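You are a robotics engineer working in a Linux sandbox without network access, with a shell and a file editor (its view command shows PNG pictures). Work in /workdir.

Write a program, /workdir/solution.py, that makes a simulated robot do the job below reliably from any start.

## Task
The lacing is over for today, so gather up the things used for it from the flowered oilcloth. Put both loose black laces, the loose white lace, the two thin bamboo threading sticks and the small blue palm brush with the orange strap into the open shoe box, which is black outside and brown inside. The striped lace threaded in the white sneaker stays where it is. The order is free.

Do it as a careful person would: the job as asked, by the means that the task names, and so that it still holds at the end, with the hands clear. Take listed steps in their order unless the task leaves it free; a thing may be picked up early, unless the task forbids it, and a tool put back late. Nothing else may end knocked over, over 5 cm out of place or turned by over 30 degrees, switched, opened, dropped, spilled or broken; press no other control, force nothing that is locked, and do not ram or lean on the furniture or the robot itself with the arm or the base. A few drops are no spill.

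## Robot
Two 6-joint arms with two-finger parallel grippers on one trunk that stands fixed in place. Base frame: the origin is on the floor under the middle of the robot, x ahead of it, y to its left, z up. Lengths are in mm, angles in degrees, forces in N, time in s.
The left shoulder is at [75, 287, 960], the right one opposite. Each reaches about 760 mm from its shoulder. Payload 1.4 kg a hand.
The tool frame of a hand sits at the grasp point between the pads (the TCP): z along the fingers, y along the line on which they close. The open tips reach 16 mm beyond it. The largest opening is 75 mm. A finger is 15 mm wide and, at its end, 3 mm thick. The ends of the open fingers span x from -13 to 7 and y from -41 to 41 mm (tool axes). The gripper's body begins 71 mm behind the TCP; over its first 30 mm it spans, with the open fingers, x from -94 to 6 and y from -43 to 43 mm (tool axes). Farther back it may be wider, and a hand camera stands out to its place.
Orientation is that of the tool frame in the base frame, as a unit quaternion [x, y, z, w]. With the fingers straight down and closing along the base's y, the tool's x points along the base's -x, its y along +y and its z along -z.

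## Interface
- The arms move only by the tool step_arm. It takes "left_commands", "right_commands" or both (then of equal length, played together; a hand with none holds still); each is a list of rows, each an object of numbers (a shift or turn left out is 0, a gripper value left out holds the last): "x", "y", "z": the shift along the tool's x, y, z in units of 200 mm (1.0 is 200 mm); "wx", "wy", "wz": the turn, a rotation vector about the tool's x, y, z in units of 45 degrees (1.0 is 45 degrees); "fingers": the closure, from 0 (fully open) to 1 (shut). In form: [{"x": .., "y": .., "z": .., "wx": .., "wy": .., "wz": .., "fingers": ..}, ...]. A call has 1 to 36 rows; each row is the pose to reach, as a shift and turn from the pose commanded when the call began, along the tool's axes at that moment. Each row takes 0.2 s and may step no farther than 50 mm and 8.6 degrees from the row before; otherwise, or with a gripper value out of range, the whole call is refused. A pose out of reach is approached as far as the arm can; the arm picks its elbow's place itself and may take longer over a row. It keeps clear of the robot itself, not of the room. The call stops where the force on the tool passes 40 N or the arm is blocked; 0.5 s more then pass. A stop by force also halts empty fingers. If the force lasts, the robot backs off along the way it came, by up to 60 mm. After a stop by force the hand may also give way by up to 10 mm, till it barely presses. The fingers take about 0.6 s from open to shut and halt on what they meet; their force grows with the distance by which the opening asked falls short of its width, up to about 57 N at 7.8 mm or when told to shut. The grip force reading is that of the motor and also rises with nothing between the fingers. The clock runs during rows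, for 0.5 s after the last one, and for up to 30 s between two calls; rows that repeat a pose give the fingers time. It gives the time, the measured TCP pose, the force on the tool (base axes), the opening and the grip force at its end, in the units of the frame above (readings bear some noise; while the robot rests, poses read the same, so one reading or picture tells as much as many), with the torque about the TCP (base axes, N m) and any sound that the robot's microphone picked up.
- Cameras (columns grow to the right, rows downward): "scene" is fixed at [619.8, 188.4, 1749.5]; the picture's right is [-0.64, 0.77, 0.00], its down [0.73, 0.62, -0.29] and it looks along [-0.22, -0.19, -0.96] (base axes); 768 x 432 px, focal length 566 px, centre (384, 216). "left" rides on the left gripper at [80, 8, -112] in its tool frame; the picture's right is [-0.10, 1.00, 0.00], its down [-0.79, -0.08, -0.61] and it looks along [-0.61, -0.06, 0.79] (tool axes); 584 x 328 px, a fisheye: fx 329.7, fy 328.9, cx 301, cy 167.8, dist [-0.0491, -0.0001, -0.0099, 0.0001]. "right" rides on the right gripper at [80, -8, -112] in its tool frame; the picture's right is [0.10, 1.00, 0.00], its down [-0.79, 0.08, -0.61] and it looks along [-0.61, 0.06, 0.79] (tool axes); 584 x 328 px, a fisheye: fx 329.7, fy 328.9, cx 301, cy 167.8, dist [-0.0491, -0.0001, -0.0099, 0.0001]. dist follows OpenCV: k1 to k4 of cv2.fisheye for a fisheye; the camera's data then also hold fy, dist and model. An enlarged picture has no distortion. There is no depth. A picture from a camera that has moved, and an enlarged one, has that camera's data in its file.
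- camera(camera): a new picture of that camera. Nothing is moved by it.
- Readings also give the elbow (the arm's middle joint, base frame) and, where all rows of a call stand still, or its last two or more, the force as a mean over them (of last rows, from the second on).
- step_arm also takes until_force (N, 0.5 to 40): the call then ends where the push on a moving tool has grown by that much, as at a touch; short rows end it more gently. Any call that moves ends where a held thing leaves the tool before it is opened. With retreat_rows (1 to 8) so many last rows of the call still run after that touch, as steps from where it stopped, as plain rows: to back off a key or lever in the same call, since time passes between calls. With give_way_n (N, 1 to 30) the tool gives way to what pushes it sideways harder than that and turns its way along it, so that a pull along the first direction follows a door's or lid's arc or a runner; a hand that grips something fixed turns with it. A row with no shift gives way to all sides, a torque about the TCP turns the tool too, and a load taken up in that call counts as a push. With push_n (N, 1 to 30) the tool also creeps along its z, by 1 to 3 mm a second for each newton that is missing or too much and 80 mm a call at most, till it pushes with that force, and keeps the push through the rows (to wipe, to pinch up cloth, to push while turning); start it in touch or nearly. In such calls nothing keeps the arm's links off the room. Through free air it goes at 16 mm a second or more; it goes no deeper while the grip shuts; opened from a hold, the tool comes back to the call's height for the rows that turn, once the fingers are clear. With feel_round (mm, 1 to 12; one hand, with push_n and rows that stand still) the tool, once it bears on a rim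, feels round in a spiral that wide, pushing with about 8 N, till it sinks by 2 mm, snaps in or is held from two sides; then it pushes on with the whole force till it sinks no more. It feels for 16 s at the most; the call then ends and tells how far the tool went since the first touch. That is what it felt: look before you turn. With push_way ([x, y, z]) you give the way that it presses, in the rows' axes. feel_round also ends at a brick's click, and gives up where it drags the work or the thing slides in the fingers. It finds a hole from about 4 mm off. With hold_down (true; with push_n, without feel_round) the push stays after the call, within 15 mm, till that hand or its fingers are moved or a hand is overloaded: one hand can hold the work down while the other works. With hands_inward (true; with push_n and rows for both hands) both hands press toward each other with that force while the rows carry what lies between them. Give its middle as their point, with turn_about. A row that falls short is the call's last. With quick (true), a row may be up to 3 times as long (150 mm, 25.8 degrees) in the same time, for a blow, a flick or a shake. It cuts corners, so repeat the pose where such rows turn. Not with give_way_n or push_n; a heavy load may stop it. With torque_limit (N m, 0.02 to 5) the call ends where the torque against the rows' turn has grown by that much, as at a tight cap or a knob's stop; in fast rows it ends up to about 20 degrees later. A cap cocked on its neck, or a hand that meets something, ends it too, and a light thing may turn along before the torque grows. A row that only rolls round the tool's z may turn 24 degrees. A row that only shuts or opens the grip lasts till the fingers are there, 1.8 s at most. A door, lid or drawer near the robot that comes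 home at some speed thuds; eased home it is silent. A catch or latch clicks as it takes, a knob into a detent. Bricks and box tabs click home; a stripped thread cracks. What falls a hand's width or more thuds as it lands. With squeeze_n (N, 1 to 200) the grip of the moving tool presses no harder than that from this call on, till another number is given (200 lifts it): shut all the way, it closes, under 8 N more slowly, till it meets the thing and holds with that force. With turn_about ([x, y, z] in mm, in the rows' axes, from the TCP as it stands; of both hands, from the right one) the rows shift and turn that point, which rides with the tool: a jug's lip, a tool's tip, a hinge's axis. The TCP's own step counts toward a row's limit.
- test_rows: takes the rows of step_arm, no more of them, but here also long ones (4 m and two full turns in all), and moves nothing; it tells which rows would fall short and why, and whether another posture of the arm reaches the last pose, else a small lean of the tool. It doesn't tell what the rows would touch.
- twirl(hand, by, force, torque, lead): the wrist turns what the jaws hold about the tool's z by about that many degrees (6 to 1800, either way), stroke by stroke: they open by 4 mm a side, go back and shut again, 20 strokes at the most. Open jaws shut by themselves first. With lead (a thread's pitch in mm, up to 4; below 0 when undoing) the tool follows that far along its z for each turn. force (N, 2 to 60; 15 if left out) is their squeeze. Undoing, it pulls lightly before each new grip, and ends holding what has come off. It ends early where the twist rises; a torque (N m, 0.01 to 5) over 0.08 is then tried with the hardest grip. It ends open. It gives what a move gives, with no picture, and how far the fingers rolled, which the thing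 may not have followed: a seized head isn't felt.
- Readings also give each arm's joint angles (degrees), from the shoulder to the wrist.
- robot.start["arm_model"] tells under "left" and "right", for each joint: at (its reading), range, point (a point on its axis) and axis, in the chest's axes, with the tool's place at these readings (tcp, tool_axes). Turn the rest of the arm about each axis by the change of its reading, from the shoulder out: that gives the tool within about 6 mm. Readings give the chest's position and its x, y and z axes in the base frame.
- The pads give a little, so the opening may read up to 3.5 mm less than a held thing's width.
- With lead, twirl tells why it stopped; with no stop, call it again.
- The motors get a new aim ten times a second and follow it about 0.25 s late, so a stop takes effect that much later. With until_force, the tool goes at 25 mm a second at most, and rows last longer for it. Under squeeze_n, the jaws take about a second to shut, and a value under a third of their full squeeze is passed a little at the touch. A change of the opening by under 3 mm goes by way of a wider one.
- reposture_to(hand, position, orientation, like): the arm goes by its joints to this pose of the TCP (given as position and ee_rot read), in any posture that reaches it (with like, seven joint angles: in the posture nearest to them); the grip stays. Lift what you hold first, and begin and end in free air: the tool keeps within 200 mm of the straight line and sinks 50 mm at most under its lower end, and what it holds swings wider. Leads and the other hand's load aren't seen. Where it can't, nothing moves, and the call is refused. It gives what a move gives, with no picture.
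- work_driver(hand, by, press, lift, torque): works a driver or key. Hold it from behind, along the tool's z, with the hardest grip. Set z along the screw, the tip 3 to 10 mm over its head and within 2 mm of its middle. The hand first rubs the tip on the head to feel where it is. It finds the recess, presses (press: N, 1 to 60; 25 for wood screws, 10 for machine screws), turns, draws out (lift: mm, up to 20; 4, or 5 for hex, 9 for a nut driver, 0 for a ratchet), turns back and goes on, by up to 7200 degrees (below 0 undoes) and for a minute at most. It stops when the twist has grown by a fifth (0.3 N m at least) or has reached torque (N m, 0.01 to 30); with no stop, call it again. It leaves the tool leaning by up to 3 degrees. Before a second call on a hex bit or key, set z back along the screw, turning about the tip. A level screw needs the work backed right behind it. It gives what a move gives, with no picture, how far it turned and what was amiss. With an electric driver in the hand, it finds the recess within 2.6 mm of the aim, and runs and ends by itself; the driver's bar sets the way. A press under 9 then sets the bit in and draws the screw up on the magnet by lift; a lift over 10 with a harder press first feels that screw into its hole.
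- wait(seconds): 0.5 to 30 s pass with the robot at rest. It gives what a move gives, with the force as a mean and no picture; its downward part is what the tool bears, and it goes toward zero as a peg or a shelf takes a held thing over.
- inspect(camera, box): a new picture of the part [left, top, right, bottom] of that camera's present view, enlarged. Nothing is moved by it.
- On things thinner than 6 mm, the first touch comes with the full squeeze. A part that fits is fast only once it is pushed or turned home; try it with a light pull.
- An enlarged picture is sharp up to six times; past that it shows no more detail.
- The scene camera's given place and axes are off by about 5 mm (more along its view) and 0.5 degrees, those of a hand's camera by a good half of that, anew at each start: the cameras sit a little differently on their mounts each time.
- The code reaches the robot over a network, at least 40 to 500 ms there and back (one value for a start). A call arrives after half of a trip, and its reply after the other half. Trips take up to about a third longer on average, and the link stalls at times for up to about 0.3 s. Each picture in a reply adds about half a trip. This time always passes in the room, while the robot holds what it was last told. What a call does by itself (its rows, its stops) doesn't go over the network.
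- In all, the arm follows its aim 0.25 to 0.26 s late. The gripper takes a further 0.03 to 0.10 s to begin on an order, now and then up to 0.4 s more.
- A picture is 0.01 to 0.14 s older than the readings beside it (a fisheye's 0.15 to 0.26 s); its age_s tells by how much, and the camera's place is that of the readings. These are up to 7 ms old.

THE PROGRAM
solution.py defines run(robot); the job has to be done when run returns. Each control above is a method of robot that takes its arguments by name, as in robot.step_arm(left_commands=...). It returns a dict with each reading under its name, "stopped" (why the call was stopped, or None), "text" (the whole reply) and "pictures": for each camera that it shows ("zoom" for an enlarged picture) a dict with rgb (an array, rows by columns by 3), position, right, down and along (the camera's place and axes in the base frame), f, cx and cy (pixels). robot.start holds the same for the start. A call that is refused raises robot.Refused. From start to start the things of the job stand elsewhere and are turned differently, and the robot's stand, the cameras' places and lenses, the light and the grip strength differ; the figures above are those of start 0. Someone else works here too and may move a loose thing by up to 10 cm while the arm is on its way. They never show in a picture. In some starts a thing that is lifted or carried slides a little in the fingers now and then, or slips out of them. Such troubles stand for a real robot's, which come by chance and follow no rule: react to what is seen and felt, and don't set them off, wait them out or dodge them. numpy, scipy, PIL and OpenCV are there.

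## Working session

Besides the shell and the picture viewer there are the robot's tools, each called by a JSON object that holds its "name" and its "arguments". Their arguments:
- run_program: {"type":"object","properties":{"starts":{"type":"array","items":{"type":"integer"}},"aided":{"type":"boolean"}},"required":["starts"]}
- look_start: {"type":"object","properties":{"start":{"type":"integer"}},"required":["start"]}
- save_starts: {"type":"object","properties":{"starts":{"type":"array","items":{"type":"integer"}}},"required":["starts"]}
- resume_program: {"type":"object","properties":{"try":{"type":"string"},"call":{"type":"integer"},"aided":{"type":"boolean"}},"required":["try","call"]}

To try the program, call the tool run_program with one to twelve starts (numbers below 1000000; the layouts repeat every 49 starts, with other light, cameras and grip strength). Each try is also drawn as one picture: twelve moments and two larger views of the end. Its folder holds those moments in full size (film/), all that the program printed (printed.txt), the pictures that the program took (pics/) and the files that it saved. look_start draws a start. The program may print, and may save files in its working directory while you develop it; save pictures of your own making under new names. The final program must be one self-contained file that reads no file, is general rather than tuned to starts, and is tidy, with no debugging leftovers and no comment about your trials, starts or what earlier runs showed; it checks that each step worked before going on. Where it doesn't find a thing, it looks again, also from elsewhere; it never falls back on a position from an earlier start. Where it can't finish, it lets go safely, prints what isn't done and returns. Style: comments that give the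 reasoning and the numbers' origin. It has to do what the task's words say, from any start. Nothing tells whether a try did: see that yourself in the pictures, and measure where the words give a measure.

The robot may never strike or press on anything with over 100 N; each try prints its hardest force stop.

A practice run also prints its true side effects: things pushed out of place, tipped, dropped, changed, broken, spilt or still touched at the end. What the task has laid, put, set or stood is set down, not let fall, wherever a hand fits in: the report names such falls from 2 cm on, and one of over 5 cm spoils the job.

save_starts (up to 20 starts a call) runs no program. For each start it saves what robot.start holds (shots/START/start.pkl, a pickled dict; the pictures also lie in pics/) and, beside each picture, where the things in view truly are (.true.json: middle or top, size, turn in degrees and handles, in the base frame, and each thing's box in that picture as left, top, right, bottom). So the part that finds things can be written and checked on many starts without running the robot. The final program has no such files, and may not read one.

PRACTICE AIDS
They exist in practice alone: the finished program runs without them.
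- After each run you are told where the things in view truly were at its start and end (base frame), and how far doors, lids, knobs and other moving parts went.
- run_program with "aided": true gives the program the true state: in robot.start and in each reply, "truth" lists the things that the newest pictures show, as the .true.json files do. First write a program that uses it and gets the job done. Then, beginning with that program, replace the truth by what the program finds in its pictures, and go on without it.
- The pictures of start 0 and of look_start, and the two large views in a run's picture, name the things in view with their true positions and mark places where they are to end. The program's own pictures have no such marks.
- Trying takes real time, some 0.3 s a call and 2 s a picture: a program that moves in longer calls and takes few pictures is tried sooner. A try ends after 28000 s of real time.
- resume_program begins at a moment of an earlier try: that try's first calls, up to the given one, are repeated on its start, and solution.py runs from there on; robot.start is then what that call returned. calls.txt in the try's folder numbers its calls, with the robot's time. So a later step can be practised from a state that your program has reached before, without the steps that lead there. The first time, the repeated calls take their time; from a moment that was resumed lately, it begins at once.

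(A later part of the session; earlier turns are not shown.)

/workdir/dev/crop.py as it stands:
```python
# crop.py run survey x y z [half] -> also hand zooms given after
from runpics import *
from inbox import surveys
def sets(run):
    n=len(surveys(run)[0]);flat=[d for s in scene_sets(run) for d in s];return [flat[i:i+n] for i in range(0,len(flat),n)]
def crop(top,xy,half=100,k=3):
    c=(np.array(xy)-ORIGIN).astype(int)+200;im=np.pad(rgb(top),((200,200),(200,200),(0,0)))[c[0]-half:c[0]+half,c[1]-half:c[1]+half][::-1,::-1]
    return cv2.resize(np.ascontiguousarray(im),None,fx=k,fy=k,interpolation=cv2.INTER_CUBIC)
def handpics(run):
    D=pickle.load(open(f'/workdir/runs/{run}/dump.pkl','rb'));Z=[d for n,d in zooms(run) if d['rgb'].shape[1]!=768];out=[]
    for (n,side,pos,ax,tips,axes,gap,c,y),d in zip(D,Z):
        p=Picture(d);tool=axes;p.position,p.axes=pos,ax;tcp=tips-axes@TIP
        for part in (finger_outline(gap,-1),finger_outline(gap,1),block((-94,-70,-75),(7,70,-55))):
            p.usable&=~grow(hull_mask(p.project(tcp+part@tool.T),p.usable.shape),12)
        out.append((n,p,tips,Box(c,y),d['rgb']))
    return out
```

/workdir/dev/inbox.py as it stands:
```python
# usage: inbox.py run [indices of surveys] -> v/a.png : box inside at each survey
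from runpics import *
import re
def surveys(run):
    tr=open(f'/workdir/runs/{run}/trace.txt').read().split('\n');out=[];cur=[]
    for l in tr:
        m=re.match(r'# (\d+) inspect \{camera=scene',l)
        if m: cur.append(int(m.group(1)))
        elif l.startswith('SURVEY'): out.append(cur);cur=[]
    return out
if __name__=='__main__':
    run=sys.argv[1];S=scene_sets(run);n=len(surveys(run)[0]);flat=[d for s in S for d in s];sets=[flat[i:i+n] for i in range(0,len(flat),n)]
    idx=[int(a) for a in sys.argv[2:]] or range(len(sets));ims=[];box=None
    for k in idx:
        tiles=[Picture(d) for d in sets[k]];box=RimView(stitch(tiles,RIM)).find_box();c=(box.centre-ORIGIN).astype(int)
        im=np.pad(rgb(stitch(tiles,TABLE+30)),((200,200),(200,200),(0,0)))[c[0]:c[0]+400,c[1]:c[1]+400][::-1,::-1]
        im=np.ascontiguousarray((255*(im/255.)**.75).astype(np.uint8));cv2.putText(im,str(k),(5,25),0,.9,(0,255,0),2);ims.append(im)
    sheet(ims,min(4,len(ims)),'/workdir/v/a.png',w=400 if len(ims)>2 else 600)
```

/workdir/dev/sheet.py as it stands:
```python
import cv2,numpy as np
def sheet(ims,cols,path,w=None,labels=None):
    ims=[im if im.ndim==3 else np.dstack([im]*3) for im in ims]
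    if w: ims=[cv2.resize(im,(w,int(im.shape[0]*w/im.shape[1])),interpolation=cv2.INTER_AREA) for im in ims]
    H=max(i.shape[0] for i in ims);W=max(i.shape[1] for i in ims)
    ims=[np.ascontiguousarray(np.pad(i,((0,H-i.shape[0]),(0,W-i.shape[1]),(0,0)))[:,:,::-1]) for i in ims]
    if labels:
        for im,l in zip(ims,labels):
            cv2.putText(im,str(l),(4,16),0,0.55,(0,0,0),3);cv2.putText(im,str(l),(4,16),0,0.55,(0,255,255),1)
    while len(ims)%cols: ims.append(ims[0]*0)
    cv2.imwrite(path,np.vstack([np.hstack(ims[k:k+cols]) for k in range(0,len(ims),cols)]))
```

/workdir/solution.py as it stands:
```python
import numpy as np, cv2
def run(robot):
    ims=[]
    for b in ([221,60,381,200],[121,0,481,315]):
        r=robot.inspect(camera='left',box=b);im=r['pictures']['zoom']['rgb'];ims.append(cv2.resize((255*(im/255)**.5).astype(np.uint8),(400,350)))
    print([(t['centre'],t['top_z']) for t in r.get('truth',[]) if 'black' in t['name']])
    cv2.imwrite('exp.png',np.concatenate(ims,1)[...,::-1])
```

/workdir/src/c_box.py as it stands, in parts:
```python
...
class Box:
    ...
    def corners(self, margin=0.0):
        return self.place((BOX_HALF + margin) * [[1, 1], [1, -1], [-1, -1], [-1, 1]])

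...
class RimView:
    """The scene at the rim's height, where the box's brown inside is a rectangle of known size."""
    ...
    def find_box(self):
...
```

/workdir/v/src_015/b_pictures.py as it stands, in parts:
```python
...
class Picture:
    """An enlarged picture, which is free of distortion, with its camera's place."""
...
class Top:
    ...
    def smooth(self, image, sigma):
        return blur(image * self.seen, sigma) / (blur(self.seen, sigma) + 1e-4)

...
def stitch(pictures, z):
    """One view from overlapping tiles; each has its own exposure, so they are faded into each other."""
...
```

```bash
cd /workdir; cat src/g_job.py
```

```text
# ---------------------------------------------------------------- the job

class Job:
    KINDS = {WhiteLace: (1, find_white_laces), Brush: (1, find_brushes),
             BlackLace: (2, find_black_laces), Stick: (2, find_sticks)}

    def __init__(self, robot):
        self.robot = robot
        self.hands = [Hand(robot, side) for side in ("left", "right")]
        self.missing = {kind: count for kind, (count, _) in self.KINDS.items()}
        self.searches = dict.fromkeys(self.KINDS, 0)  # those that found nothing
        self.failed = []  # the thing and the plan of each try that did not work
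        self.pile = []  # for each thing set down: its points in the box's own axes, and its bulk
        self.box = self.cloth = self.table = self.sneaker = self.pattern = self.unseen = self.rim = None
        self.things, self.rim_in_doubt = [], False

    # ---- looking

    def scene_tiles(self):
        """The work area in pictures enlarged 2.8 times, which gives 1.5 pixels a millimetre."""
        scene = Picture(self.robot.start["pictures"]["scene"])
        rows, columns = scene.usable.shape
        area = at_height([[220, -420], [220, 420], [800, 420], [800, -420]], TABLE)
        area = hull_mask(scene.project(area), (rows, columns))
        lefts, tops = combinations(np.linspace(0, columns - 272, 3), np.linspace(0, rows - 153, 3))
        boxes = [[left, top, left + 272, top + 153] for left, top in zip(map(int, lefts), map(int, tops))
                 if area[top:top + 153, left:left + 272].mean() > 0.03]
        return [Picture(self.robot.inspect(camera="scene", box=box)["pictures"]["zoom"]) for box in boxes]

    def adopt(self, box):
        """The box looks the same when turned half round; the pile's places need it to keep its heading."""
        self.box = Box(box.centre, self.box.yaw + wrap(box.yaw - self.box.yaw, 180)) if self.box else box

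    def survey(self):
        """With both arms out of the way, map the cloth and find the box and what lies outside it."""
        for hand in self.hands:
            hand.park()
        tiles = self.scene_tiles()
        self.rim = stitch(tiles, RIM)
        box = RimView(self.rim).find_box()
        if box is None:
            raise Setback("the shoe box is not in sight")
        self.adopt(box)
        note('SURVEY box', self.box.centre, self.box.yaw)
        view = stitch(tiles, TABLE).without(box.hides(tiles[0].position))
        self.pattern = view.pattern()
        if self.cloth is None:
            self.cloth = find_cloth(view, box)
            self.table = ndimage.distance_transform_edt(self.cloth)  # how far it is to the nearest edge
            self.sneaker = find_sneaker(view.without(~self.cloth))
        self.unseen = self.cloth & ~view.seen & (box.outside(GRID) > 0)
        self.things = self.find_things(tiles)

    def find_things(self, pictures):
        things = []
        for kind in (Brush, WhiteLace, BlackLace, Stick):
            find = self.KINDS[kind][1]
            # The sneaker's own lace and its white seams look like laces, and its row of eyelets like a stick.
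            sneaker = self.sneaker if issubclass(kind, Lace) else grow(self.sneaker, -90)
            # A stick may lie right at a wall's foot, so a strip of the wall stays in view for it.
            hidden = self.box.hides(pictures[0].position, -7 if kind is Stick else 3) | ~grow(self.cloth, 40)
            view = stitch(pictures, TABLE + kind.height).without(hidden | sneaker)
            # The brush's tufts make light and dark lines too, as do the gaps between the white lace's strands.
            for thing in things if issubclass(kind, Lace) else ():
                view = view.without(grow(thing.mask, 10 if isinstance(thing, Lace) else 5))
            things += [thing for thing in find(view) if sample(self.cloth, thing.middle[None])[0] > 0]
        note('  things', [(t.name, t.middle, len(t.points), bool(t.whole), round(getattr(t,'length',0)), round(float(getattr(t,'score',0)),2)) for t in things])
        return things

    def look(self, hand):
        """A picture from the hand, and whether its place on the map could be found from it."""
        picture = hand.picture()
        error = locate(picture, hand.tcp, hand.error, self.pattern, self.box)
        if error is not None:
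            hand.error = error
        note('  located', error, 'tips', hand.tips)
        return picture, error is not None

    def hover(self, hand, place, axes):
        """Locate the hand above a place, from higher up if it sees too little cloth, and bring it over the rim."""
        for height in (CLEAR, CLEAR + 50, CLEAR + 100):
            hand.move(hand.eased(at_height(place, height), axes), step=14)
            if self.look(hand)[1]:
                break
        else:
            raise Setback(f"the {hand.side} hand's camera does not find the cloth's print")
        hand.settle(at_height(place, CLEAR - 10), axes, within=2.5)

    def box_has_moved(self):
        """Look for the box past the arm, and take its new place if that fits clearly better than the old."""
        view = RimView(Picture(self.robot.camera(camera="scene")["pictures"]["scene"]).top(RIM))
        box = view.find_box()
        note('  box', view.support(self.box), box and (view.support(box), box.centre - self.box.centre))
        # This coarser picture puts the box up to 4 mm from where the survey does.
        if box is None or self.box.outside(box.corners()).max() < 7 or view.support(box) < view.support(self.box) + 0.2:
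            return False
        self.adopt(box)
        return True

    def failures(self, thing):
        """The plans that have failed on this thing since it lies where it does."""
        return [plan for tried, plan in self.failed
                if type(tried) is type(thing) and np.linalg.norm(tried.middle - thing.middle) < 30]

    def view(self, point, along, sees):
        """A located picture of this point from a hand, if there is a way to get one."""
        plan = plan_view(self.hands, point, along, sees)
        note('  view', point, along, plan and vars(plan))
        if plan is None:
            return None
        self.take_turn(plan.hand, OPENING)
        plan.hand.travel(plan.tips, plan.axes)
        picture, located = self.look(plan.hand)
        return picture if located else None

    def find_tails(self):
        """The strands that hang over the rim."""
        tails = []
        for ends, outward in self.box.walls():
            places = strands_at_rim(self.rim, ends, outward)
            # Unless 10 mm of the wall's inner face show, strands on the floor seem to reach its edge too.
            face = (ends[0] - self.rim.eye[:2]) @ heading(outward) * (RIM - TABLE) / (self.rim.eye[2] - RIM)
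            if len(places) and face < 10:
                picture = self.view(at_height((places[0] + places[-1]) / 2, RIM), outward + 90,
                                    lambda eye: (ends[0] - eye) @ heading(outward) > 90)
                if picture:
                    places = strands_at_rim(picture.top(RIM), ends, outward)
            for group in np.split(places, np.nonzero(np.linalg.norm(np.diff(places, axis=0), axis=1) > 10)[0] + 1):
                if len(group) > 1:
                    tails.append(Tail(group.mean(0), outward))
        note('  tails', [t.middle for t in tails])
        return tails

    def look_closely(self, kind, place, along):
        """The best of that kind which a hand's camera sees round this place."""
        # The line of sight must pass the rim, a third of the way up, no nearer to the box than its foot is.
        least = np.clip(self.box.outside(place), 30, 60)
        picture = self.view(at_height(place, TABLE), along, lambda eye: self.box.outside((2 * place + eye) / 3) > least)
        found = [thing for thing in (self.find_things([picture]) if picture else [])
                 if isinstance(thing, kind) and len(self.failures(thing)) < 5]
        return max(found, key=lambda thing: (thing.whole, len(thing.points)), default=None)

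    def search(self, kind):
        """Look with the hands where a part of it shows or where it was last, then wherever the scene camera sees least."""
        along, across = BOX_HALF + 25
        places = [(self.box.place(np.array([x, side * across])), self.box.yaw) for side in (-1, 1) for x in (-80, 80)]
        places += [(self.box.place(np.array([side * along, 0])), self.box.yaw + 90) for side in (-1, 1)]
        low, high = GRID[self.cloth].min(0), GRID[self.cloth].max(0)
        places += [(low + (high - low) * share, 0) for share in np.c_[tuple(combinations([0.2, 0.6], [0.12, 0.88]))]]
        # What hides behind a wall is the likeliest, so those strips count tenfold.
        unseen = blur(self.unseen * np.where(self.box.outside(GRID) < 50, 1, 0.1), 25)
        places.sort(key=lambda view: -sample(unseen, view[0][None])[0])
        clues = [thing for thing in self.things + [tried for tried, _ in self.failed[-1:]] if isinstance(thing, kind)]
        for place, along in [(thing.middle, thing.yaw) for thing in clues] + places:
            if sample(grow(self.cloth, 15), place[None])[0] < 1 or self.box.outside(place) < 0:
                continue
            best = self.look_closely(kind, place, along)
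            if best and not best.whole:
                best = self.look_closely(kind, best.middle, best.yaw) or best
            if best and (best.whole or best.length > best.enough):
                return best
        self.searches[kind] += 1
        return None

    def grasp_for(self, thing):
        others = np.any([other.mask for other in self.things if other is not thing] + [self.sneaker], 0)
        return plan_grasp(self.hands, self.box, thing, thing.grips(others), [plan for plan in self.failures(thing) if plan])

    def next_thing(self):
        """What is to be fetched next; what was tried or sought in vain waits until the rest is in."""
        # A strand over the rim is fetched before anything is laid on its lace. Sticks and the brush can't shift it.
        if self.rim_in_doubt:
            tails = self.find_tails()
            self.missing[Tail], self.rim_in_doubt = len(tails), False
            for tail in tails:
                if len(self.failures(tail)) < 3:
                    return tail
        # Rigid things are best laid on the bare floor, so they go first where the fingers can't catch a lace.
        laces = grow(np.any([thing.mask & isinstance(thing, Lace) for thing in self.things] + [self.sneaker], 0), 22)
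        for thing in self.things:
            if thing.whole and not (thing.mask & laces).any() and not self.failures(thing):
                grasp = self.grasp_for(thing)
                if grasp and grasp.cost < 40:
                    return thing
        for tries, searches in ((2, 1), (5, 2)):
            for kind in self.KINDS:
                seen = [thing for thing in self.things if isinstance(thing, kind) and thing.whole]
                fresh = [thing for thing in seen if len(self.failures(thing)) < tries]
                if fresh:
                    return min(fresh, key=lambda thing: thing.middle[0])
                hidden = self.missing[kind] - (len(seen) if searches == 1 else 0)
                found = hidden > 0 and self.searches[kind] < searches and self.search(kind)
                if found:
                    return found
        return None

    # ---- handling

    def take_turn(self, hand, gap):
        """Only one arm is over the table at a time."""
        for other in self.hands:
            if other is not hand:
                other.park()
        hand.rise(TRAVEL)
        hand.asked, hand.gripping = gap, False

    def approach(self, plan, thing, aside=0.0):
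        """Bring the fingertips to 20 mm over the grasp, locating the hand and checking the thing's place on the way.

        The hand keeps aside by the given shift.
        """
        hand, place = plan.hand, plan.tips[:2] + aside
        self.take_turn(hand, plan.gap)
        hand.travel(*hand.eased(at_height(place, TRAVEL), plan.axes))
        self.hover(hand, place, plan.axes)
        if self.box_has_moved():
            raise Setback("the box has been moved")
        for height in plan.floor + np.array([90, 50]):
            if height < CLEAR - 10:
                hand.settle(at_height(place, height), plan.axes, within=4)
                picture, _ = self.look(hand)
                if not thing.lies_in(picture.top(TABLE + thing.height).without(self.box.hides(picture.position))):
                    raise Setback(f"the {thing.name} has been moved")
        hand.settle(at_height(place, plan.floor + 20), plan.axes, within=4)

    def come_down(self, plan, thing, aside=0.0):
        """Bring the fingertips onto the cloth."""
        hand = plan.hand
        self.approach(plan, thing, aside)
        hand.settle(*plan.at(plan.floor + 16), within=1.5)
        # The located fingertips meet the cloth within 7 mm of its height in the map.
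        touched = hand.sink(plan.at(plan.floor - 14)[0])
        note('  down', touched, hand.tips, plan.tips, hand.lowest())
        if not touched or hand.lowest() > TABLE + 13:
            raise Setback(f"the fingers did not reach the cloth beside the {thing.name}")

    def come_alongside(self, plan, tail):
        """Bring the fingertips below the rim at 7 mm from their place, so that they can't land on it, and close in."""
        aside = 7 * heading(tail.outward)
        self.approach(plan, tail, aside)
        plan.hand.sink(at_height(plan.tips[:2] + aside, plan.floor))
        plan.hand.settle(*plan.at(plan.floor), within=1.5)
        note('  alongside', plan.hand.tips, plan.tips)

    def rake(self, plan, shift, thing):
        """Draw a thing that no hand can grip where it lies; the next survey shows how far it came."""
        hand, way = plan.hand, shift / np.linalg.norm(shift)
        # Passing the rim, the tips stay 18 mm from the wall.
        self.come_down(plan, thing, max(18 - self.box.outside(plan.tips[:2]), 0) * way)
        goal = hand.tcp[:2] + shift
        # The sliding fingers trail by 15 mm, which a second stroke makes up. Aiming lower keeps them down.
        for _ in range(2):
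            hand.nudge(at_height(goal - hand.tcp[:2], -2))
        note('  raked', hand.tips)
        hand.move((hand.tips + at_height(-4 * way, 40), hand.axes), step=15)

    def lower(self, plan, thing):
        """From above its place, lower the held thing until it is borne."""
        hand = plan.hand
        # 36 mm is above the brush, the tallest thing that may lie there.
        hand.move(plan.at(plan.tips[2] + 42), step=14)
        hand.settle(*plan.at(plan.tips[2] + 36), within=5)
        touched = hand.sink(plan.tips + thing.rest * UP)
        if touched:
            hand.ease_off()
        note('  set', touched, hand.tips, plan.tips, hand.gap)

    def let_go(self, hand, gap):
        hand.open_to(gap)
        hand.move((hand.tips + 45 * UP, hand.axes), step=12)
        hand.rise(CLEAR)

    def carry_to_box(self, grasp, thing):
        """Lift the thing until it hangs above the rim, and bring it over its place; gives the plan for that."""
        hand, height = grasp.hand, CLEAR + thing.hang
        plan = plan_placing(grasp, self.box, self.table, thing, self.pile)
        note('  placing', plan and vars(plan))
        if plan is None:
            raise Setback(f"no way was found to lower the {thing.name} into the box")
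        hand.rise(height)
        if thing.trail:
            # From high over the box's middle, a trailing strand comes down inside the walls.
            hand.move(hand.highest(self.box.centre, plan.axes, RIM + thing.trail), step=26)
            note('  top', hand.tips)
        else:
            hand.move(hand.eased(*plan.at(height)), step=22)
        self.hover(hand, plan.tips[:2], plan.axes)
        if self.box_has_moved():
            raise Setback("the box has been moved")
        return plan

    def deliver(self, grasp, thing):
        """Set the held thing down in the box. A springy lace may stay wedged between the open fingers."""
        hand = grasp.hand
        plan = self.carry_to_box(grasp, thing)
        if not hand.holds():
            raise Setback(f"the {thing.name} has slipped")
        for _ in range(3):
            self.lower(plan, thing)
            self.let_go(hand, thing.release)
            hand.grip(Lace.squeeze)
            if not hand.holds():
                self.missing[type(thing)] = max(self.missing[type(thing)] - 1, 0)
                turn = plan.yaw - grasp.yaw
                points = plan.tips[:2] + (thing.points[::20] - grasp.tips[:2]) @ heading(np.array([turn, turn + 90]))
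                self.pile.append(((points - self.box.centre) @ self.box.axes.T, thing.bulk))
                return
        raise Setback(f"the {thing.name} sticks to the fingers")

    def put_back(self, grasp, thing):
        """Lay the held thing where it lay."""
        grasp.hand.travel(*grasp.at(CLEAR), height=CLEAR + thing.hang, step=22)
        self.lower(grasp, thing)
        self.let_go(grasp.hand, grasp.gap)

    def put_down(self, grasp, thing):
        """The last resort: lower the held thing right where it is, until something bears it."""
        grasp.hand.sink(at_height(grasp.hand.tips[:2], TABLE))
        self.let_go(grasp.hand, thing.release)

    def put_in(self, grasp, thing):
        hand = grasp.hand
        if isinstance(thing, Tail):
            self.come_alongside(grasp, thing)
        else:
            self.come_down(grasp, thing)
        hand.grip(thing.squeeze, thing.press)
        if not thing.held[0] < hand.gap < thing.held[1]:
            hand.open_to(grasp.gap)
            raise Setback(f"the fingers missed the {thing.name}")
        # What is held is never let go in the air: if one way to set it down fails, the next is tried.
        for step in [self.deliver] * 3 + [self.put_back] * 2 + [self.put_down] * 2:
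            try:
                step(grasp, thing)
                return step == self.deliver
            except Setback as setback:
                if not hand.holds():
                    raise
                note('SETBACK held', setback)
        hand.open_to(thing.release)
        return False

    def fetch(self, thing):
        grasp = self.grasp_for(thing)
        note('FETCH', thing.name, thing.middle, grasp and vars(grasp))
        # It counts as a failure until it has worked, and so does raking until the thing lies elsewhere.
        self.failed.append((thing, grasp))
        self.rim_in_doubt |= isinstance(thing, Lace)
        self.missing[type(thing)] = max(self.missing[type(thing)], 1)
        if grasp is None:
            plan, shift = plan_rake(self.hands, self.box, self.table, thing)
            note('  rake', plan and vars(plan), shift)
            if plan is None:
                raise Setback(f"no hand can get at the {thing.name}")
            self.rake(plan, shift, thing)
            return
        if self.put_in(grasp, thing):
            self.failed.pop()

    def run(self):
        # Six things, and three times as many rounds for those that are raked, moved or slip.
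        for _ in range(24):
            try:
                self.survey()
                thing = self.next_thing()
                if thing is None:
                    break
                self.fetch(thing)
            except Setback as setback:
                print(f"Trying again: {setback}.")
                note('SETBACK', setback)
        for hand in self.hands:
            try:
                hand.park()
            except Setback as setback:
                print(f"Not parked: {setback}.")


def run(robot):
    job = Job(robot)
    job.run()
    undone = [f"{count} x {kind.name}" for kind, count in job.missing.items() if count > 0]
    print("Not set down in the box: " + ", ".join(undone) if undone else "All six things are in the box.")
```

```bash
cd /workdir/dev; cat build.py x_log.py summ.sh ends.py; python3 build.py x_log.py; wc -l ../solution.py; ls ../runs | tail -8
```

```text
import glob,sys
src=''.join(open(f).read() for f in sorted(glob.glob('/workdir/src/*.py')))
for extra in sys.argv[1:]: src+='\n'+open(extra).read()
open('/workdir/solution.py','w').write(src.rstrip()+'\n')
import pickle as _pickle, traceback as _tb, builtins as _bi, re as _re
_inner_run=run
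_LOG=open('trace.txt','w')
def _fmt(a):
    if isinstance(a,dict): return '{'+' '.join(f'{k}={_fmt(v)}' for k,v in a.items() if k!='axes')+'}'
    if isinstance(a,Hand): return a.side
    if isinstance(a,(list,tuple)): return '('+' '.join(_fmt(v) for v in a)+')'
    if isinstance(a,(float,np.floating)): return f'{a:.2f}'.rstrip('0').rstrip('.')
    return str(a)
def note(*a):
    _bi.print(*[_fmt(x) for x in a],file=_LOG,flush=True)
_DUMP=[]
class _Spy:
    def __init__(s,robot): s._r=robot;s.start=robot.start;s.Refused=robot.Refused;s.n=0
    def __getattr__(s,name):
        f=getattr(s._r,name)
        def g(**kw):
            s.n+=1
            try: r=f(**kw)
            except s.Refused as e:
                note(s.n,name,'REFUSED',e);raise
            if name=='step_arm':
                side='left' if 'left_commands' in kw else 'right';rows=kw[side+'_commands'];l=rows[-1]
                extra=[t for t in r['text'].split('\n') if t.strip() and not t.startswith(('time','left_','right_','chest','stops so far','left joints allow','right joints allow'))]
                note('#',s.n,f"t={r['time']}",side[0],len(rows),'d',np.round([l['x']*200,l['y']*200,l['z']*200],1),'->',r[side+'_position'],'F',r[side+'_force'],'gap',r[side+'_finger_gap'],r[side+'_gripper_force'],{k:v for k,v in kw.items() if 'commands' not in k} or '')
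                if extra or r['stopped']: note('!',s.n,r['stopped'] or '',extra or '')
            else: note('#',s.n,name,kw)
            return r
        return g
_look=Job.look
def _look2(self,hand):
    p,ok=_look(self,hand);_DUMP.append((self.robot.n,hand.side,p.position,p.axes,hand.tips,hand.axes,hand.gap,self.box.centre,self.box.yaw));return p,ok
Job.look=_look2
def run(robot):
    np.set_printoptions(precision=1,suppress=True,linewidth=200)
    try: _inner_run(_Spy(robot))
    except Exception:
        note(_tb.format_exc());_bi.print('CRASH',_tb.format_exc()[-300:])
    _pickle.dump(_DUMP,open('dump.pkl','wb'))
#!/bin/bash
# brief of runs: summ.sh 014
for d in /workdir/runs/$1_*; do echo "== $(basename $d)"; grep -v 'stops so far' $d/trace.txt | grep '^!\|SETBACK\|Traceback\|located None' | cut -c1-${2:-150} | head -12; done
# ends.py PREFIX -> v/a.png: the box in the last survey of each run (rim height, brightened)
from crop import *
import glob as G
def boxview(tiles,z=RIM,m=45,k=1):
    v=stitch(tiles,z);b=RimView(stitch(tiles,RIM)).find_box()
    a=np.arange(-BOX_HALF[0]-m,BOX_HALF[0]+m,1/k);c=np.arange(-BOX_HALF[1]-m,BOX_HALF[1]+m,1/k)
    P=b.place(np.dstack(np.meshgrid(a,-c)))
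    im=np.dstack([sample(np.exp(v.log[...,j])-10,P) for j in range(3)]).clip(0,255)
    return (255*(im/255)**0.6).astype(np.uint8)
if __name__=='__main__':
    ims=[]
    for r in sorted(sum([G.glob(f'/workdir/runs/{p}*') for p in sys.argv[1:]],[])):
        run=os.path.basename(r);im=boxview([Picture(d) for d in sets(run)[-1]]).copy()
        cv2.putText(im,run.replace('start',''),(3,14),0,0.5,(255,0,0),1);ims.append(im)
    ims+=[0*ims[0]]*(-len(ims)%4)
    cv2.imwrite('/workdir/v/a.png',np.concatenate([np.concatenate(ims[i:i+4],1) for i in range(0,len(ims),4)])[...,::-1])
1466 ../solution.py
015_start28
015_start3
015_start34
015_start5
015_start7
015_start8
016_start21
017_start21
```

{"name": "run_program", "arguments": {"starts": [3,1,8,13,15,21,34,17]}}

```text
start 3: the program ran to its end; ended at 742 s after 388 calls; force stops 0; side effects: none; picture: runs/018_start3/film.png
truly, at the start (base frame, mm): black lace middle [420.0, 221.0, 725.0]; shoe box middle [453.0, -42.0, 778.0], turned 88.0 degrees; black lace middle [545.0, 225.0, 725.0]; bamboo lacing stick middle [410.0, -256.0, 722.0], turned 4.0 degrees; short bamboo stick middle [430.0, 125.0, 722.0], turned -180.0 degrees; white lace middle [419.0, -302.0, 727.0]; blue palm brush middle [616.0, -187.0, 735.0], turned -85.0 degrees
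truly, at the end (base frame, mm): black lace middle [479.0, 40.0, 729.0]; shoe box middle [453.0, -43.0, 778.0], turned 88.0 degrees; black lace middle [480.0, 14.0, 738.0]; bamboo lacing stick middle [439.0, -20.0, 736.0], turned -76.0 degrees; short bamboo stick middle [506.0, 37.0, 738.0], turned 58.0 degrees; white lace middle [453.0, -81.0, 731.0]; blue palm brush middle [481.0, -142.0, 742.0], turned 117.0 degrees
All six things are in the box.

start 1: the program ran to its end; ended at 968 s after 501 calls; force stops 0; side effects: bamboo lacing stick was let fall 3 cm into its place; picture: runs/018_start1/film.png
truly, at the start (base frame, mm): black lace middle [370.0, 221.0, 725.0]; shoe box middle [386.0, -42.0, 778.0], turned -87.0 degrees; black lace middle [495.0, 225.0, 725.0]; bamboo lacing stick middle [410.0, -215.0, 722.0], turned -180.0 degrees; short bamboo stick middle [369.0, 148.0, 722.0], turned -1.0 degrees; white lace middle [369.0, -303.0, 727.0]; blue palm brush middle [542.0, -198.0, 734.0], turned -66.0 degrees
truly, at the end (base frame, mm): black lace middle [358.0, 36.0, 730.0]; shoe box middle [385.0, -39.0, 778.0], turned -87.0 degrees; black lace middle [401.0, 38.0, 736.0]; bamboo lacing stick middle [329.0, -81.0, 728.0], turned -71.0 degrees; short bamboo stick middle [436.0, -98.0, 726.0], turned -86.0 degrees; white lace middle [392.0, -137.0, 732.0]; blue palm brush middle [379.0, -44.0, 738.0], turned -87.0 degrees
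Trying again: the blue palm brush has been moved.
Trying again: the fingers missed the lace over the rim.
Trying again: the fingers missed the lace over the rim.
Trying again: the left hand's camera does not find the cloth's print.
Not set down in the box: 1 x lace over the rim

start 8: the program ran to its end; ended at 629 s after 352 calls; force stops 0; side effects: none; picture: runs/018_start8/film.png
truly, at the start (base frame, mm): black lace middle [420.0, 271.0, 725.0]; shoe box middle [505.0, 27.0, 778.0], turned 177.0 degrees; black lace middle [545.0, 275.0, 725.0]; bamboo lacing stick middle [523.0, -121.0, 722.0], turned 12.0 degrees; short bamboo stick middle [430.0, 175.0, 722.0], turned -180.0 degrees; white lace middle [419.0, -252.0, 727.0]; blue palm brush middle [571.0, -226.0, 734.0], turned -104.0 degrees
truly, at the end (base frame, mm): black lace middle [415.0, 0.0, 729.0]; shoe box middle [505.0, 28.0, 778.0], turned 177.0 degrees; black lace middle [428.0, 5.0, 740.0]; bamboo lacing stick middle [555.0, 70.0, 728.0], turned 23.0 degrees; short bamboo stick middle [506.0, -15.0, 726.0], turned -151.0 degrees; white lace middle [573.0, 2.0, 731.0]; blue palm brush middle [451.0, 70.0, 738.0], turned -79.0 degrees
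All six things are in the box.

start 13: the program ran to its end; ended at 933 s after 443 calls; force stops 0; side effects: none; picture: runs/018_start13/film.png
truly, at the start (base frame, mm): black lace middle [320.0, 221.0, 725.0]; shoe box middle [395.0, -39.0, 778.0], turned 94.0 degrees; black lace middle [445.0, 225.0, 725.0]; bamboo lacing stick middle [360.0, -215.0, 722.0], turned -180.0 degrees; short bamboo stick middle [330.0, 125.0, 722.0], turned -180.0 degrees; white lace middle [319.0, -303.0, 727.0]; blue palm brush middle [421.0, -347.0, 734.0], turned 57.0 degrees
truly, at the end (base frame, mm): black lace middle [406.0, 46.0, 731.0]; shoe box middle [391.0, -39.0, 778.0], turned 94.0 degrees; black lace middle [405.0, 31.0, 740.0]; bamboo lacing stick middle [425.0, -73.0, 729.0], turned 98.0 degrees; short bamboo stick middle [360.0, 53.0, 734.0], turned 133.0 degrees; white lace middle [355.0, 15.0, 731.0]; blue palm brush middle [372.0, -65.0, 738.0], turned 87.0 degrees
All six things are in the box.

start 15: the program ran to its end; ended at 528 s after 318 calls; force stops 0; side effects: none; picture: runs/018_start15/film.png
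truly, at the start (base frame, mm): black lace middle [320.0, 271.0, 725.0]; shoe box middle [383.0, -44.0, 778.0], turned -9.0 degrees; black lace middle [445.0, 275.0, 725.0]; bamboo lacing stick middle [360.0, -165.0, 722.0], turned -180.0 degrees; short bamboo stick middle [358.0, 150.0, 722.0], turned 67.0 degrees; white lace middle [319.0, -253.0, 727.0]; blue palm brush middle [447.0, -231.0, 734.0], turned 166.0 degrees
truly, at the end (base frame, mm): black lace middle [308.0, -15.0, 735.0]; shoe box middle [383.0, -44.0, 778.0], turned -9.0 degrees; black lace middle [336.0, -75.0, 738.0]; bamboo lacing stick middle [419.0, -109.0, 729.0], turned 174.0 degrees; short bamboo stick middle [361.0, 14.0, 731.0], turned 10.0 degrees; white lace middle [311.0, -46.0, 730.0]; blue palm brush middle [417.0, -41.0, 738.0], turned 167.0 degrees
All six things are in the box.

start 21: the program ran to its end; ended at 687 s after 405 calls; force stops 0; side effects: none; picture: runs/018_start21/film.png
truly, at the start (base frame, mm): black lace middle [370.0, 271.0, 725.0]; shoe box middle [396.0, -1.0, 778.0], turned -87.0 degrees; black lace middle [495.0, 275.0, 725.0]; bamboo lacing stick middle [423.0, -184.0, 722.0], turned -177.0 degrees; short bamboo stick middle [380.0, 175.0, 722.0], turned -180.0 degrees; white lace middle [369.0, -252.0, 727.0]; blue palm brush middle [538.0, -272.0, 734.0], turned -49.0 degrees
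truly, at the end (base frame, mm): black lace middle [416.0, 75.0, 729.0]; shoe box middle [396.0, -2.0, 778.0], turned -87.0 degrees; black lace middle [404.0, 62.0, 737.0]; bamboo lacing stick middle [342.0, -48.0, 726.0], turned -79.0 degrees; short bamboo stick middle [378.0, 85.0, 735.0], turned 126.0 degrees; white lace middle [408.0, -102.0, 735.0]; blue palm brush middle [417.0, -21.0, 738.0], turned 76.0 degrees
All six things are in the box.

start 34: the program ran to its end; ended at 643 s after 353 calls; force stops 0; side effects: none; picture: runs/018_start34/film.png
truly, at the start (base frame, mm): black lace middle [420.0, 321.0, 725.0]; shoe box middle [465.0, 60.0, 778.0], turned -180.0 degrees; black lace middle [545.0, 325.0, 725.0]; bamboo lacing stick middle [446.0, -104.0, 722.0], turned -163.0 degrees; short bamboo stick middle [388.0, 201.0, 722.0], turned 153.0 degrees; white lace middle [419.0, -202.0, 727.0]; blue palm brush middle [640.0, -159.0, 735.0], turned 137.0 degrees
truly, at the end (base frame, mm): black lace middle [393.0, 97.0, 731.0]; shoe box middle [463.0, 63.0, 778.0], turned 180.0 degrees; black lace middle [399.0, 80.0, 732.0]; bamboo lacing stick middle [405.0, 30.0, 726.0], turned 30.0 degrees; short bamboo stick middle [525.0, 2.0, 726.0], turned 163.0 degrees; white lace middle [530.0, 63.0, 730.0]; blue palm brush middle [560.0, 59.0, 746.0], turned 170.0 degrees
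All six things are in the box.

start 17: the program ran to its end; ended at 573 s after 350 calls; force stops 0; side effects: none; picture: runs/018_start17/film.png
truly, at the start (base frame, mm): black lace middle [420.0, 271.0, 725.0]; shoe box middle [465.0, 10.0, 778.0], turned 180.0 degrees; black lace middle [545.0, 275.0, 725.0]; bamboo lacing stick middle [590.0, -157.0, 722.0], turned 161.0 degrees; short bamboo stick middle [438.0, 184.0, 722.0], turned 6.0 degrees; white lace middle [419.0, -253.0, 727.0]; blue palm brush middle [656.0, -255.0, 734.0], turned -68.0 degrees
truly, at the end (base frame, mm): black lace middle [517.0, 37.0, 729.0]; shoe box middle [465.0, 10.0, 778.0], turned -180.0 degrees; black lace middle [537.0, 39.0, 733.0]; bamboo lacing stick middle [495.0, 6.0, 726.0], turned 164.0 degrees; short bamboo stick middle [561.0, 25.0, 733.0], turned -142.0 degrees; white lace middle [427.0, -35.0, 729.0]; blue palm brush middle [413.0, -11.0, 745.0], turned -87.0 degrees
All six things are in the box.
```

```bash
cd /workdir/dev; python3 ends.py 018; ./summ.sh 018
```

```text
== 018_start1
SETBACK the blue palm brush has been moved
  located None tips [280.4 122.7 875.8]
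SETBACK the fingers missed the lace over the rim
  located None tips [258.8 120.8 867.4]
  located None tips [258.4 121.4 912.8]
SETBACK the fingers missed the lace over the rim
  located None tips [281.5 127.7 873.7]
  located None tips [280.  129.3 916.5]
  located None tips [280.  129.6 966.4]
SETBACK the left hand's camera does not find the cloth's print
== 018_start13
== 018_start15
== 018_start17
  located None tips [495.4  -0.2 876.4]
== 018_start21
== 018_start3
== 018_start34
  located None tips [531.7  80.4 875.8]
  located None tips [ 634.6 -141.3  771.3]
  located None tips [545.9  77.5 872.9]
== 018_start8
  located None tips [575.5  19.4 878. ]
```

View /workdir/v/a.png

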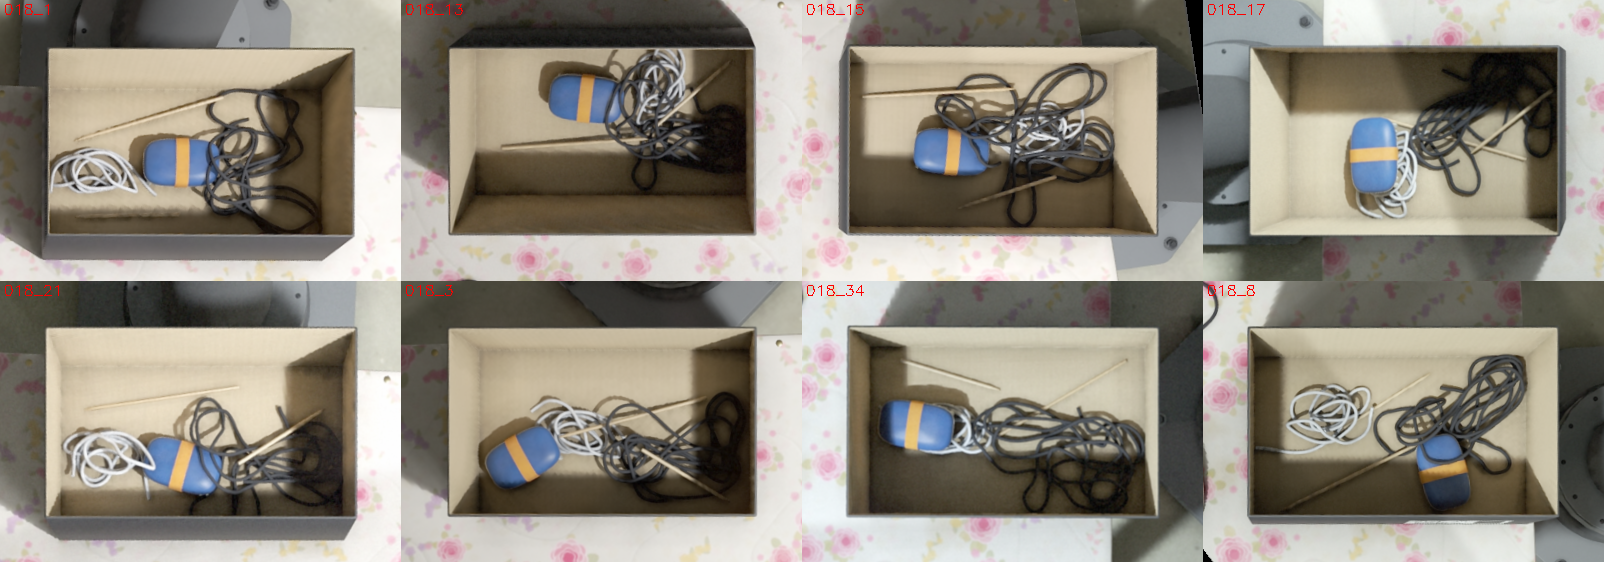

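```bash
cd /workdir/runs/018_start1; grep -v '^#' trace.txt | grep -n 'rim\|tails\|FETCH\|view\|alongside\|SETBACK\|set \|top' | cut -c1-200 | head -80; grep -h '  top\|tails' ../018_*/trace.txt | head -70 | cut -c1-60 | paste - - - 
```

```text
3:FETCH blue palm brush [ 537.5 -197.6] {hand=right tips=[ 537.5 -197.6  720. ] gap=75 cost=11 yaw=295.46 pitch=-5 lean=2.5 floor=722.29}
8:SETBACK the blue palm brush has been moved
11:FETCH blue palm brush [ 553.  -253.3] {hand=right tips=[ 553.1 -253.3  720. ] gap=75 cost=22 yaw=116.2 pitch=10 lean=-5 floor=724.57}
20:  set True [378.  -46.3 733.5] [381.3 -43.7 724. ] 48.3
23:FETCH white lace [ 367.  -295.7] {hand=right tips=[ 370.2 -302.2  720. ] gap=75 cost=19.63 yaw=330 pitch=0 lean=0 floor=720}
32:  set False [ 385.6 -132.2  739.1] [ 385.6 -132.4  723.5] 8.1
35:   rim 93 [9 9] 0.41
36:   rim 3 [7 7] 0.73
37:   rim -87 [8 8] -0.01
38:  view [ 436. -192.  836.] 3.43 {hand=right tips=[ 436.  -165.7  956.4] gap=75 cost=23.97 yaw=270 pitch=0 lean=0 floor=956.4}
40:   rim -87 [ 9 11] 0.69
41:   rim -177 [8 8] 0.89
42:  tails ([281.3 104.3])
43:FETCH lace over the rim [281.3 104.3] {hand=right tips=[280.6 116.3 824. ] gap=75 cost=27.5 yaw=93.43 pitch=5 lean=0 floor=824.52}
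47:  alongside [280.7 117.2 820.4] [280.6 116.3 824. ]
48:SETBACK the fingers missed the lace over the rim
51:   rim 93 [9 9] 0.42
52:   rim 3 [7 7] 0.75
53:   rim -87 [8 8] -0.02
54:  view [ 436.1 -192.   836. ] 3.42 {hand=right tips=[ 415.1 -165.7  954.6] gap=75 cost=25.93 yaw=270 pitch=0 lean=10 floor=961.6}
56:   rim -87 [ 9 11] 0.84
57:   rim -177 [8 8] 0.9
58:  tails ([281.4 104.3])
59:FETCH lace over the rim [281.4 104.3] {hand=right tips=[258.7 115.  824. ] gap=75 cost=38.5 yaw=93.42 pitch=5 lean=0 floor=824.52}
64:  alongside [258.5 116.  827.9] [258.7 115.  824. ]
65:SETBACK the fingers missed the lace over the rim
68:   rim 93 [9 9] 0.42
69:   rim 3 [7 7] 0.75
70:   rim -87 [8 8] -0.01
71:  view [ 436. -192.  836.] 3.41 {hand=right tips=[ 415.1 -165.7  954.6] gap=75 cost=25.93 yaw=270 pitch=0 lean=10 floor=961.6}
73:   rim -87 [ 9 11] 0.81
74:   rim -177 [8 8] 0.91
75:  tails ([281.4 104.4])
76:FETCH lace over the rim [281.4 104.4] {hand=left tips=[280.4 120.3 824. ] gap=75 cost=39 yaw=273.41 pitch=10 lean=0 floor=825.04}
80:SETBACK the left hand's camera does not find the cloth's print
83:   rim 93 [9 9] 0.42
84:   rim 3 [7 7] 0.74
85:   rim -87 [8 8] -0.01
86:  view [ 436. -192.  836.] 3.42 {hand=right tips=[ 436.  -165.7  956.4] gap=75 cost=23.97 yaw=270 pitch=0 lean=0 floor=956.4}
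88:   rim -87 [ 9 11] 0.66
89:   rim -177 [8 8] 0.88
90:  tails ([281.3 104.3])
91:FETCH black lace [354.1 220.7] {hand=left tips=[345.6 206.  720. ] gap=75 cost=51.29 yaw=105 pitch=-5 lean=0 floor=720.52}
98:  top [ 380.  -39. 1195.]
101:  set False [368.2  45.8 739.2] [366.9  46.8 723.5] 4.9
104:   rim 93 [9 9] 0.44
105:   rim 3 [7 7] 0.69
106:   rim -87 [8 8] -0.02
107:  view [ 436. -192.  836.] 3.43 {hand=right tips=[ 436.  -165.7  956.4] gap=75 cost=23.97 yaw=270 pitch=0 lean=0 floor=956.4}
109:   rim -87 [ 9 11] 0.69
110:   rim -177 [8 8] 0.9
111:  tails ([281.3 104.3])
112:FETCH black lace [487.2 214.6] {hand=left tips=[487.3 222.8 720. ] gap=75 cost=59.84 yaw=75 pitch=0 lean=0 floor=720}
119:  top [ 380.8  -40.9 1234.1]
122:  set False [400.8  19.2 737.8] [400.6  18.8 723.5] 5.1
125:   rim 93 [9 9] 0.43
126:   rim 3 [7 7] 0.38
127:  view [468.2  35.6 836. ] 93.43 {hand=left tips=[442.8  69.6 951.7] gap=75 cost=30.5 yaw=30 pitch=-10 lean=-20 floor=966.54}
129:   rim 3 [8 8] 0.47
130:   rim -87 [8 8] -0.01
131:  view [ 435.5 -192.   836. ] 3.43 {hand=right tips=[ 435.5 -165.7  956.4] gap=75 cost=23.97 yaw=270 pitch=0 lean=0 floor=956.4}
133:   rim -87 [ 9 11] 0.69
134:   rim -177 [8 8] 0.9
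135:  tails ([281.3 104.3])
136:FETCH bamboo stick [ 407.2 -215.7] None
146:FETCH bamboo stick [ 405.1 -250. ] {hand=right tips=[ 405.1 -250.   720. ] gap=18 cost=0 yaw=355.87 pitch=0 lean=0 floor=720}
155:  set True [366.6 -72.  758. ] [365.8 -71.5 723. ] 2.7
158:  view [ 407.2 -215.7  720. ] -179.78 {hand=right tips=[ 407.2 -261.7  906.8] gap=75 cost=7.42 yaw=270 pitch=-30 lean=0 floor=909.84}
161:  view [369.3 139.6 720. ] 183.46 {hand=left tips=[369.3 185.6 906.8] gap=75 cost=8.27 yaw=90 pitch=-30 lean=0 floor=909.84}
164:FETCH bamboo stick [359.  144.1] {hand=left tips=[347.  144.2 720. ] gap=18 cost=54 yaw=-0.28 pitch=15 lean=-12.5 floor=724.11}
173:  set False [431.2 -83.  734.9] [430.9 -82.6 729.3] 2.7
  tails ([281.3 104.3])	  tails ([281.4 104.3])	  tails ([281.4 104.4])
  tails ([281.3 104.3])	  top [ 380.  -39. 1195.]	  tails ([281.3 104.3])
  top [ 380.8  -40.9 1234.1]	  tails ([281.3 104.3])	  tails ()
  top [ 390.   -31.9 1234. ]	  tails ()	  top [ 390.9  -30.1 1234.5]
  tails ()	  tails ()	  top [ 372.   -28.5 1195.9]
  tails ()	  top [ 372.5  -29.9 1234.2]	  tails ()
  tails ()	  top [ 466.1   12.2 1235.9]	  tails ()
  top [ 465.2   11.  1236.7]	  tails ()	  tails ()
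  top [ 388.2   -3.1 1232. ]	  tails ()	  top [ 390.4   -4.4 1231.2]
  tails ()	  tails ()	  top [ 444.6  -41.3 1236.4]
  tails ()	  top [ 445.3  -42.1 1235.5]	  tails ()
  tails ()	  top [ 448.5   89.  1197.1]	  tails ()
  top [ 452.3   89.4 1211.5]	  tails ()	  tails ()
  top [ 500.2   33.8 1213.3]	  tails ()	  top [ 500.6   34.2 1215.1]
  tails ()		
```

```bash
cd /workdir/dev; cat crop.py runpics.py core.py; cat t13.py
```

```text
# crop.py run survey x y z [half] -> also hand zooms given after
from runpics import *
from inbox import surveys
def sets(run):
    n=len(surveys(run)[0]);flat=[d for s in scene_sets(run) for d in s];return [flat[i:i+n] for i in range(0,len(flat),n)]
def crop(top,xy,half=100,k=3):
    c=(np.array(xy)-ORIGIN).astype(int)+200;im=np.pad(rgb(top),((200,200),(200,200),(0,0)))[c[0]-half:c[0]+half,c[1]-half:c[1]+half][::-1,::-1]
    return cv2.resize(np.ascontiguousarray(im),None,fx=k,fy=k,interpolation=cv2.INTER_CUBIC)
def handpics(run):
    D=pickle.load(open(f'/workdir/runs/{run}/dump.pkl','rb'));Z=[d for n,d in zooms(run) if d['rgb'].shape[1]!=768];out=[]
    for (n,side,pos,ax,tips,axes,gap,c,y),d in zip(D,Z):
        p=Picture(d);tool=axes;p.position,p.axes=pos,ax;tcp=tips-axes@TIP
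        for part in (finger_outline(gap,-1),finger_outline(gap,1),block((-94,-70,-75),(7,70,-55))):
            p.usable&=~grow(hull_mask(p.project(tcp+part@tool.T),p.usable.shape),12)
        out.append((n,p,tips,Box(c,y),d['rgb']))
    return out
from core import *
import json,os,glob as G
from PIL import Image
def pic(path):
    d=json.load(open(path[:-4]+'.json'));d['rgb']=np.array(Image.open(path).convert('RGB'));return d
def zooms(run): return [(os.path.basename(f)[:3],pic(f)) for f in sorted(G.glob(f'/workdir/runs/{run}/pics/*_zoom.png'))]
def scene_sets(run):
    sets=[];cur=[]
    for n,d in zooms(run):
        if d['rgb'].shape[1]==768: cur.append(d)
        elif cur: sets.append(cur);cur=[]
    if cur: sets.append(cur)
    return sets
import glob
for _f in sorted(glob.glob('/workdir/src/*.py')):
    exec(compile(open(_f).read(),_f,'exec'))
import pickle,time,sys
from sheet import sheet
def rgb(top): return np.clip(np.exp(top.log)-10,0,255).astype(np.uint8)
np.set_printoptions(precision=1,suppress=True,linewidth=200)
from core import *
import core
C=pickle.load(open('/workdir/v/rims.pkl','rb'))
for run,(log,seen,eye,c,y) in C.items():
    v=Top(log.astype(np.float32),seen,eye);b=Box(c,y);out=[]
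    for ends,o in b.walls():
        L=[];core.note=lambda *a:L.append(a)
        p=strands_at_rim(v,ends,o);out.append('%3d %s %.2f n%-2d'%((ends[0]-eye[:2])@heading(o)*116/(eye[2]-RIM),'%d,%d'%tuple(L[0][2]),L[0][3],len(p)))
    print(run[1:].replace('start',''),' | '.join(out))
```

```bash
cd /workdir/dev; cat > t14.py <<'E'
from crop import *
import core
S=sets('018_start1')
t=[Picture(d) for d in S[3]]
v=stitch(t,RIM);b=RimView(v).find_box()
im=crop(v,(300,100),half=40,k=10)
im=(255*(im/255)**0.5).astype(np.uint8)
br=v.smooth(v.pink+v.yellow,0.7)
c=(np.array((300,100))-ORIGIN).astype(int)
B=br[c[0]-40:c[0]+40,c[1]-40:c[1]+40][::-1,::-1]
B=cv2.resize((np.clip((B+0.2)/0.8,0,1)*255).astype(np.uint8),None,fx=10,fy=10,interpolation=cv2.INTER_NEAREST)
cv2.imwrite('/workdir/v/a.png',np.concatenate([im[...,::-1],np.dstack([B]*3)],1))
print(b.corners())
E
python3 t14.py
```

```text
[[ 275.6  107. ]
 [ 466.3  118.4]
 [ 484.9 -192. ]
 [ 294.2 -203.5]]
```

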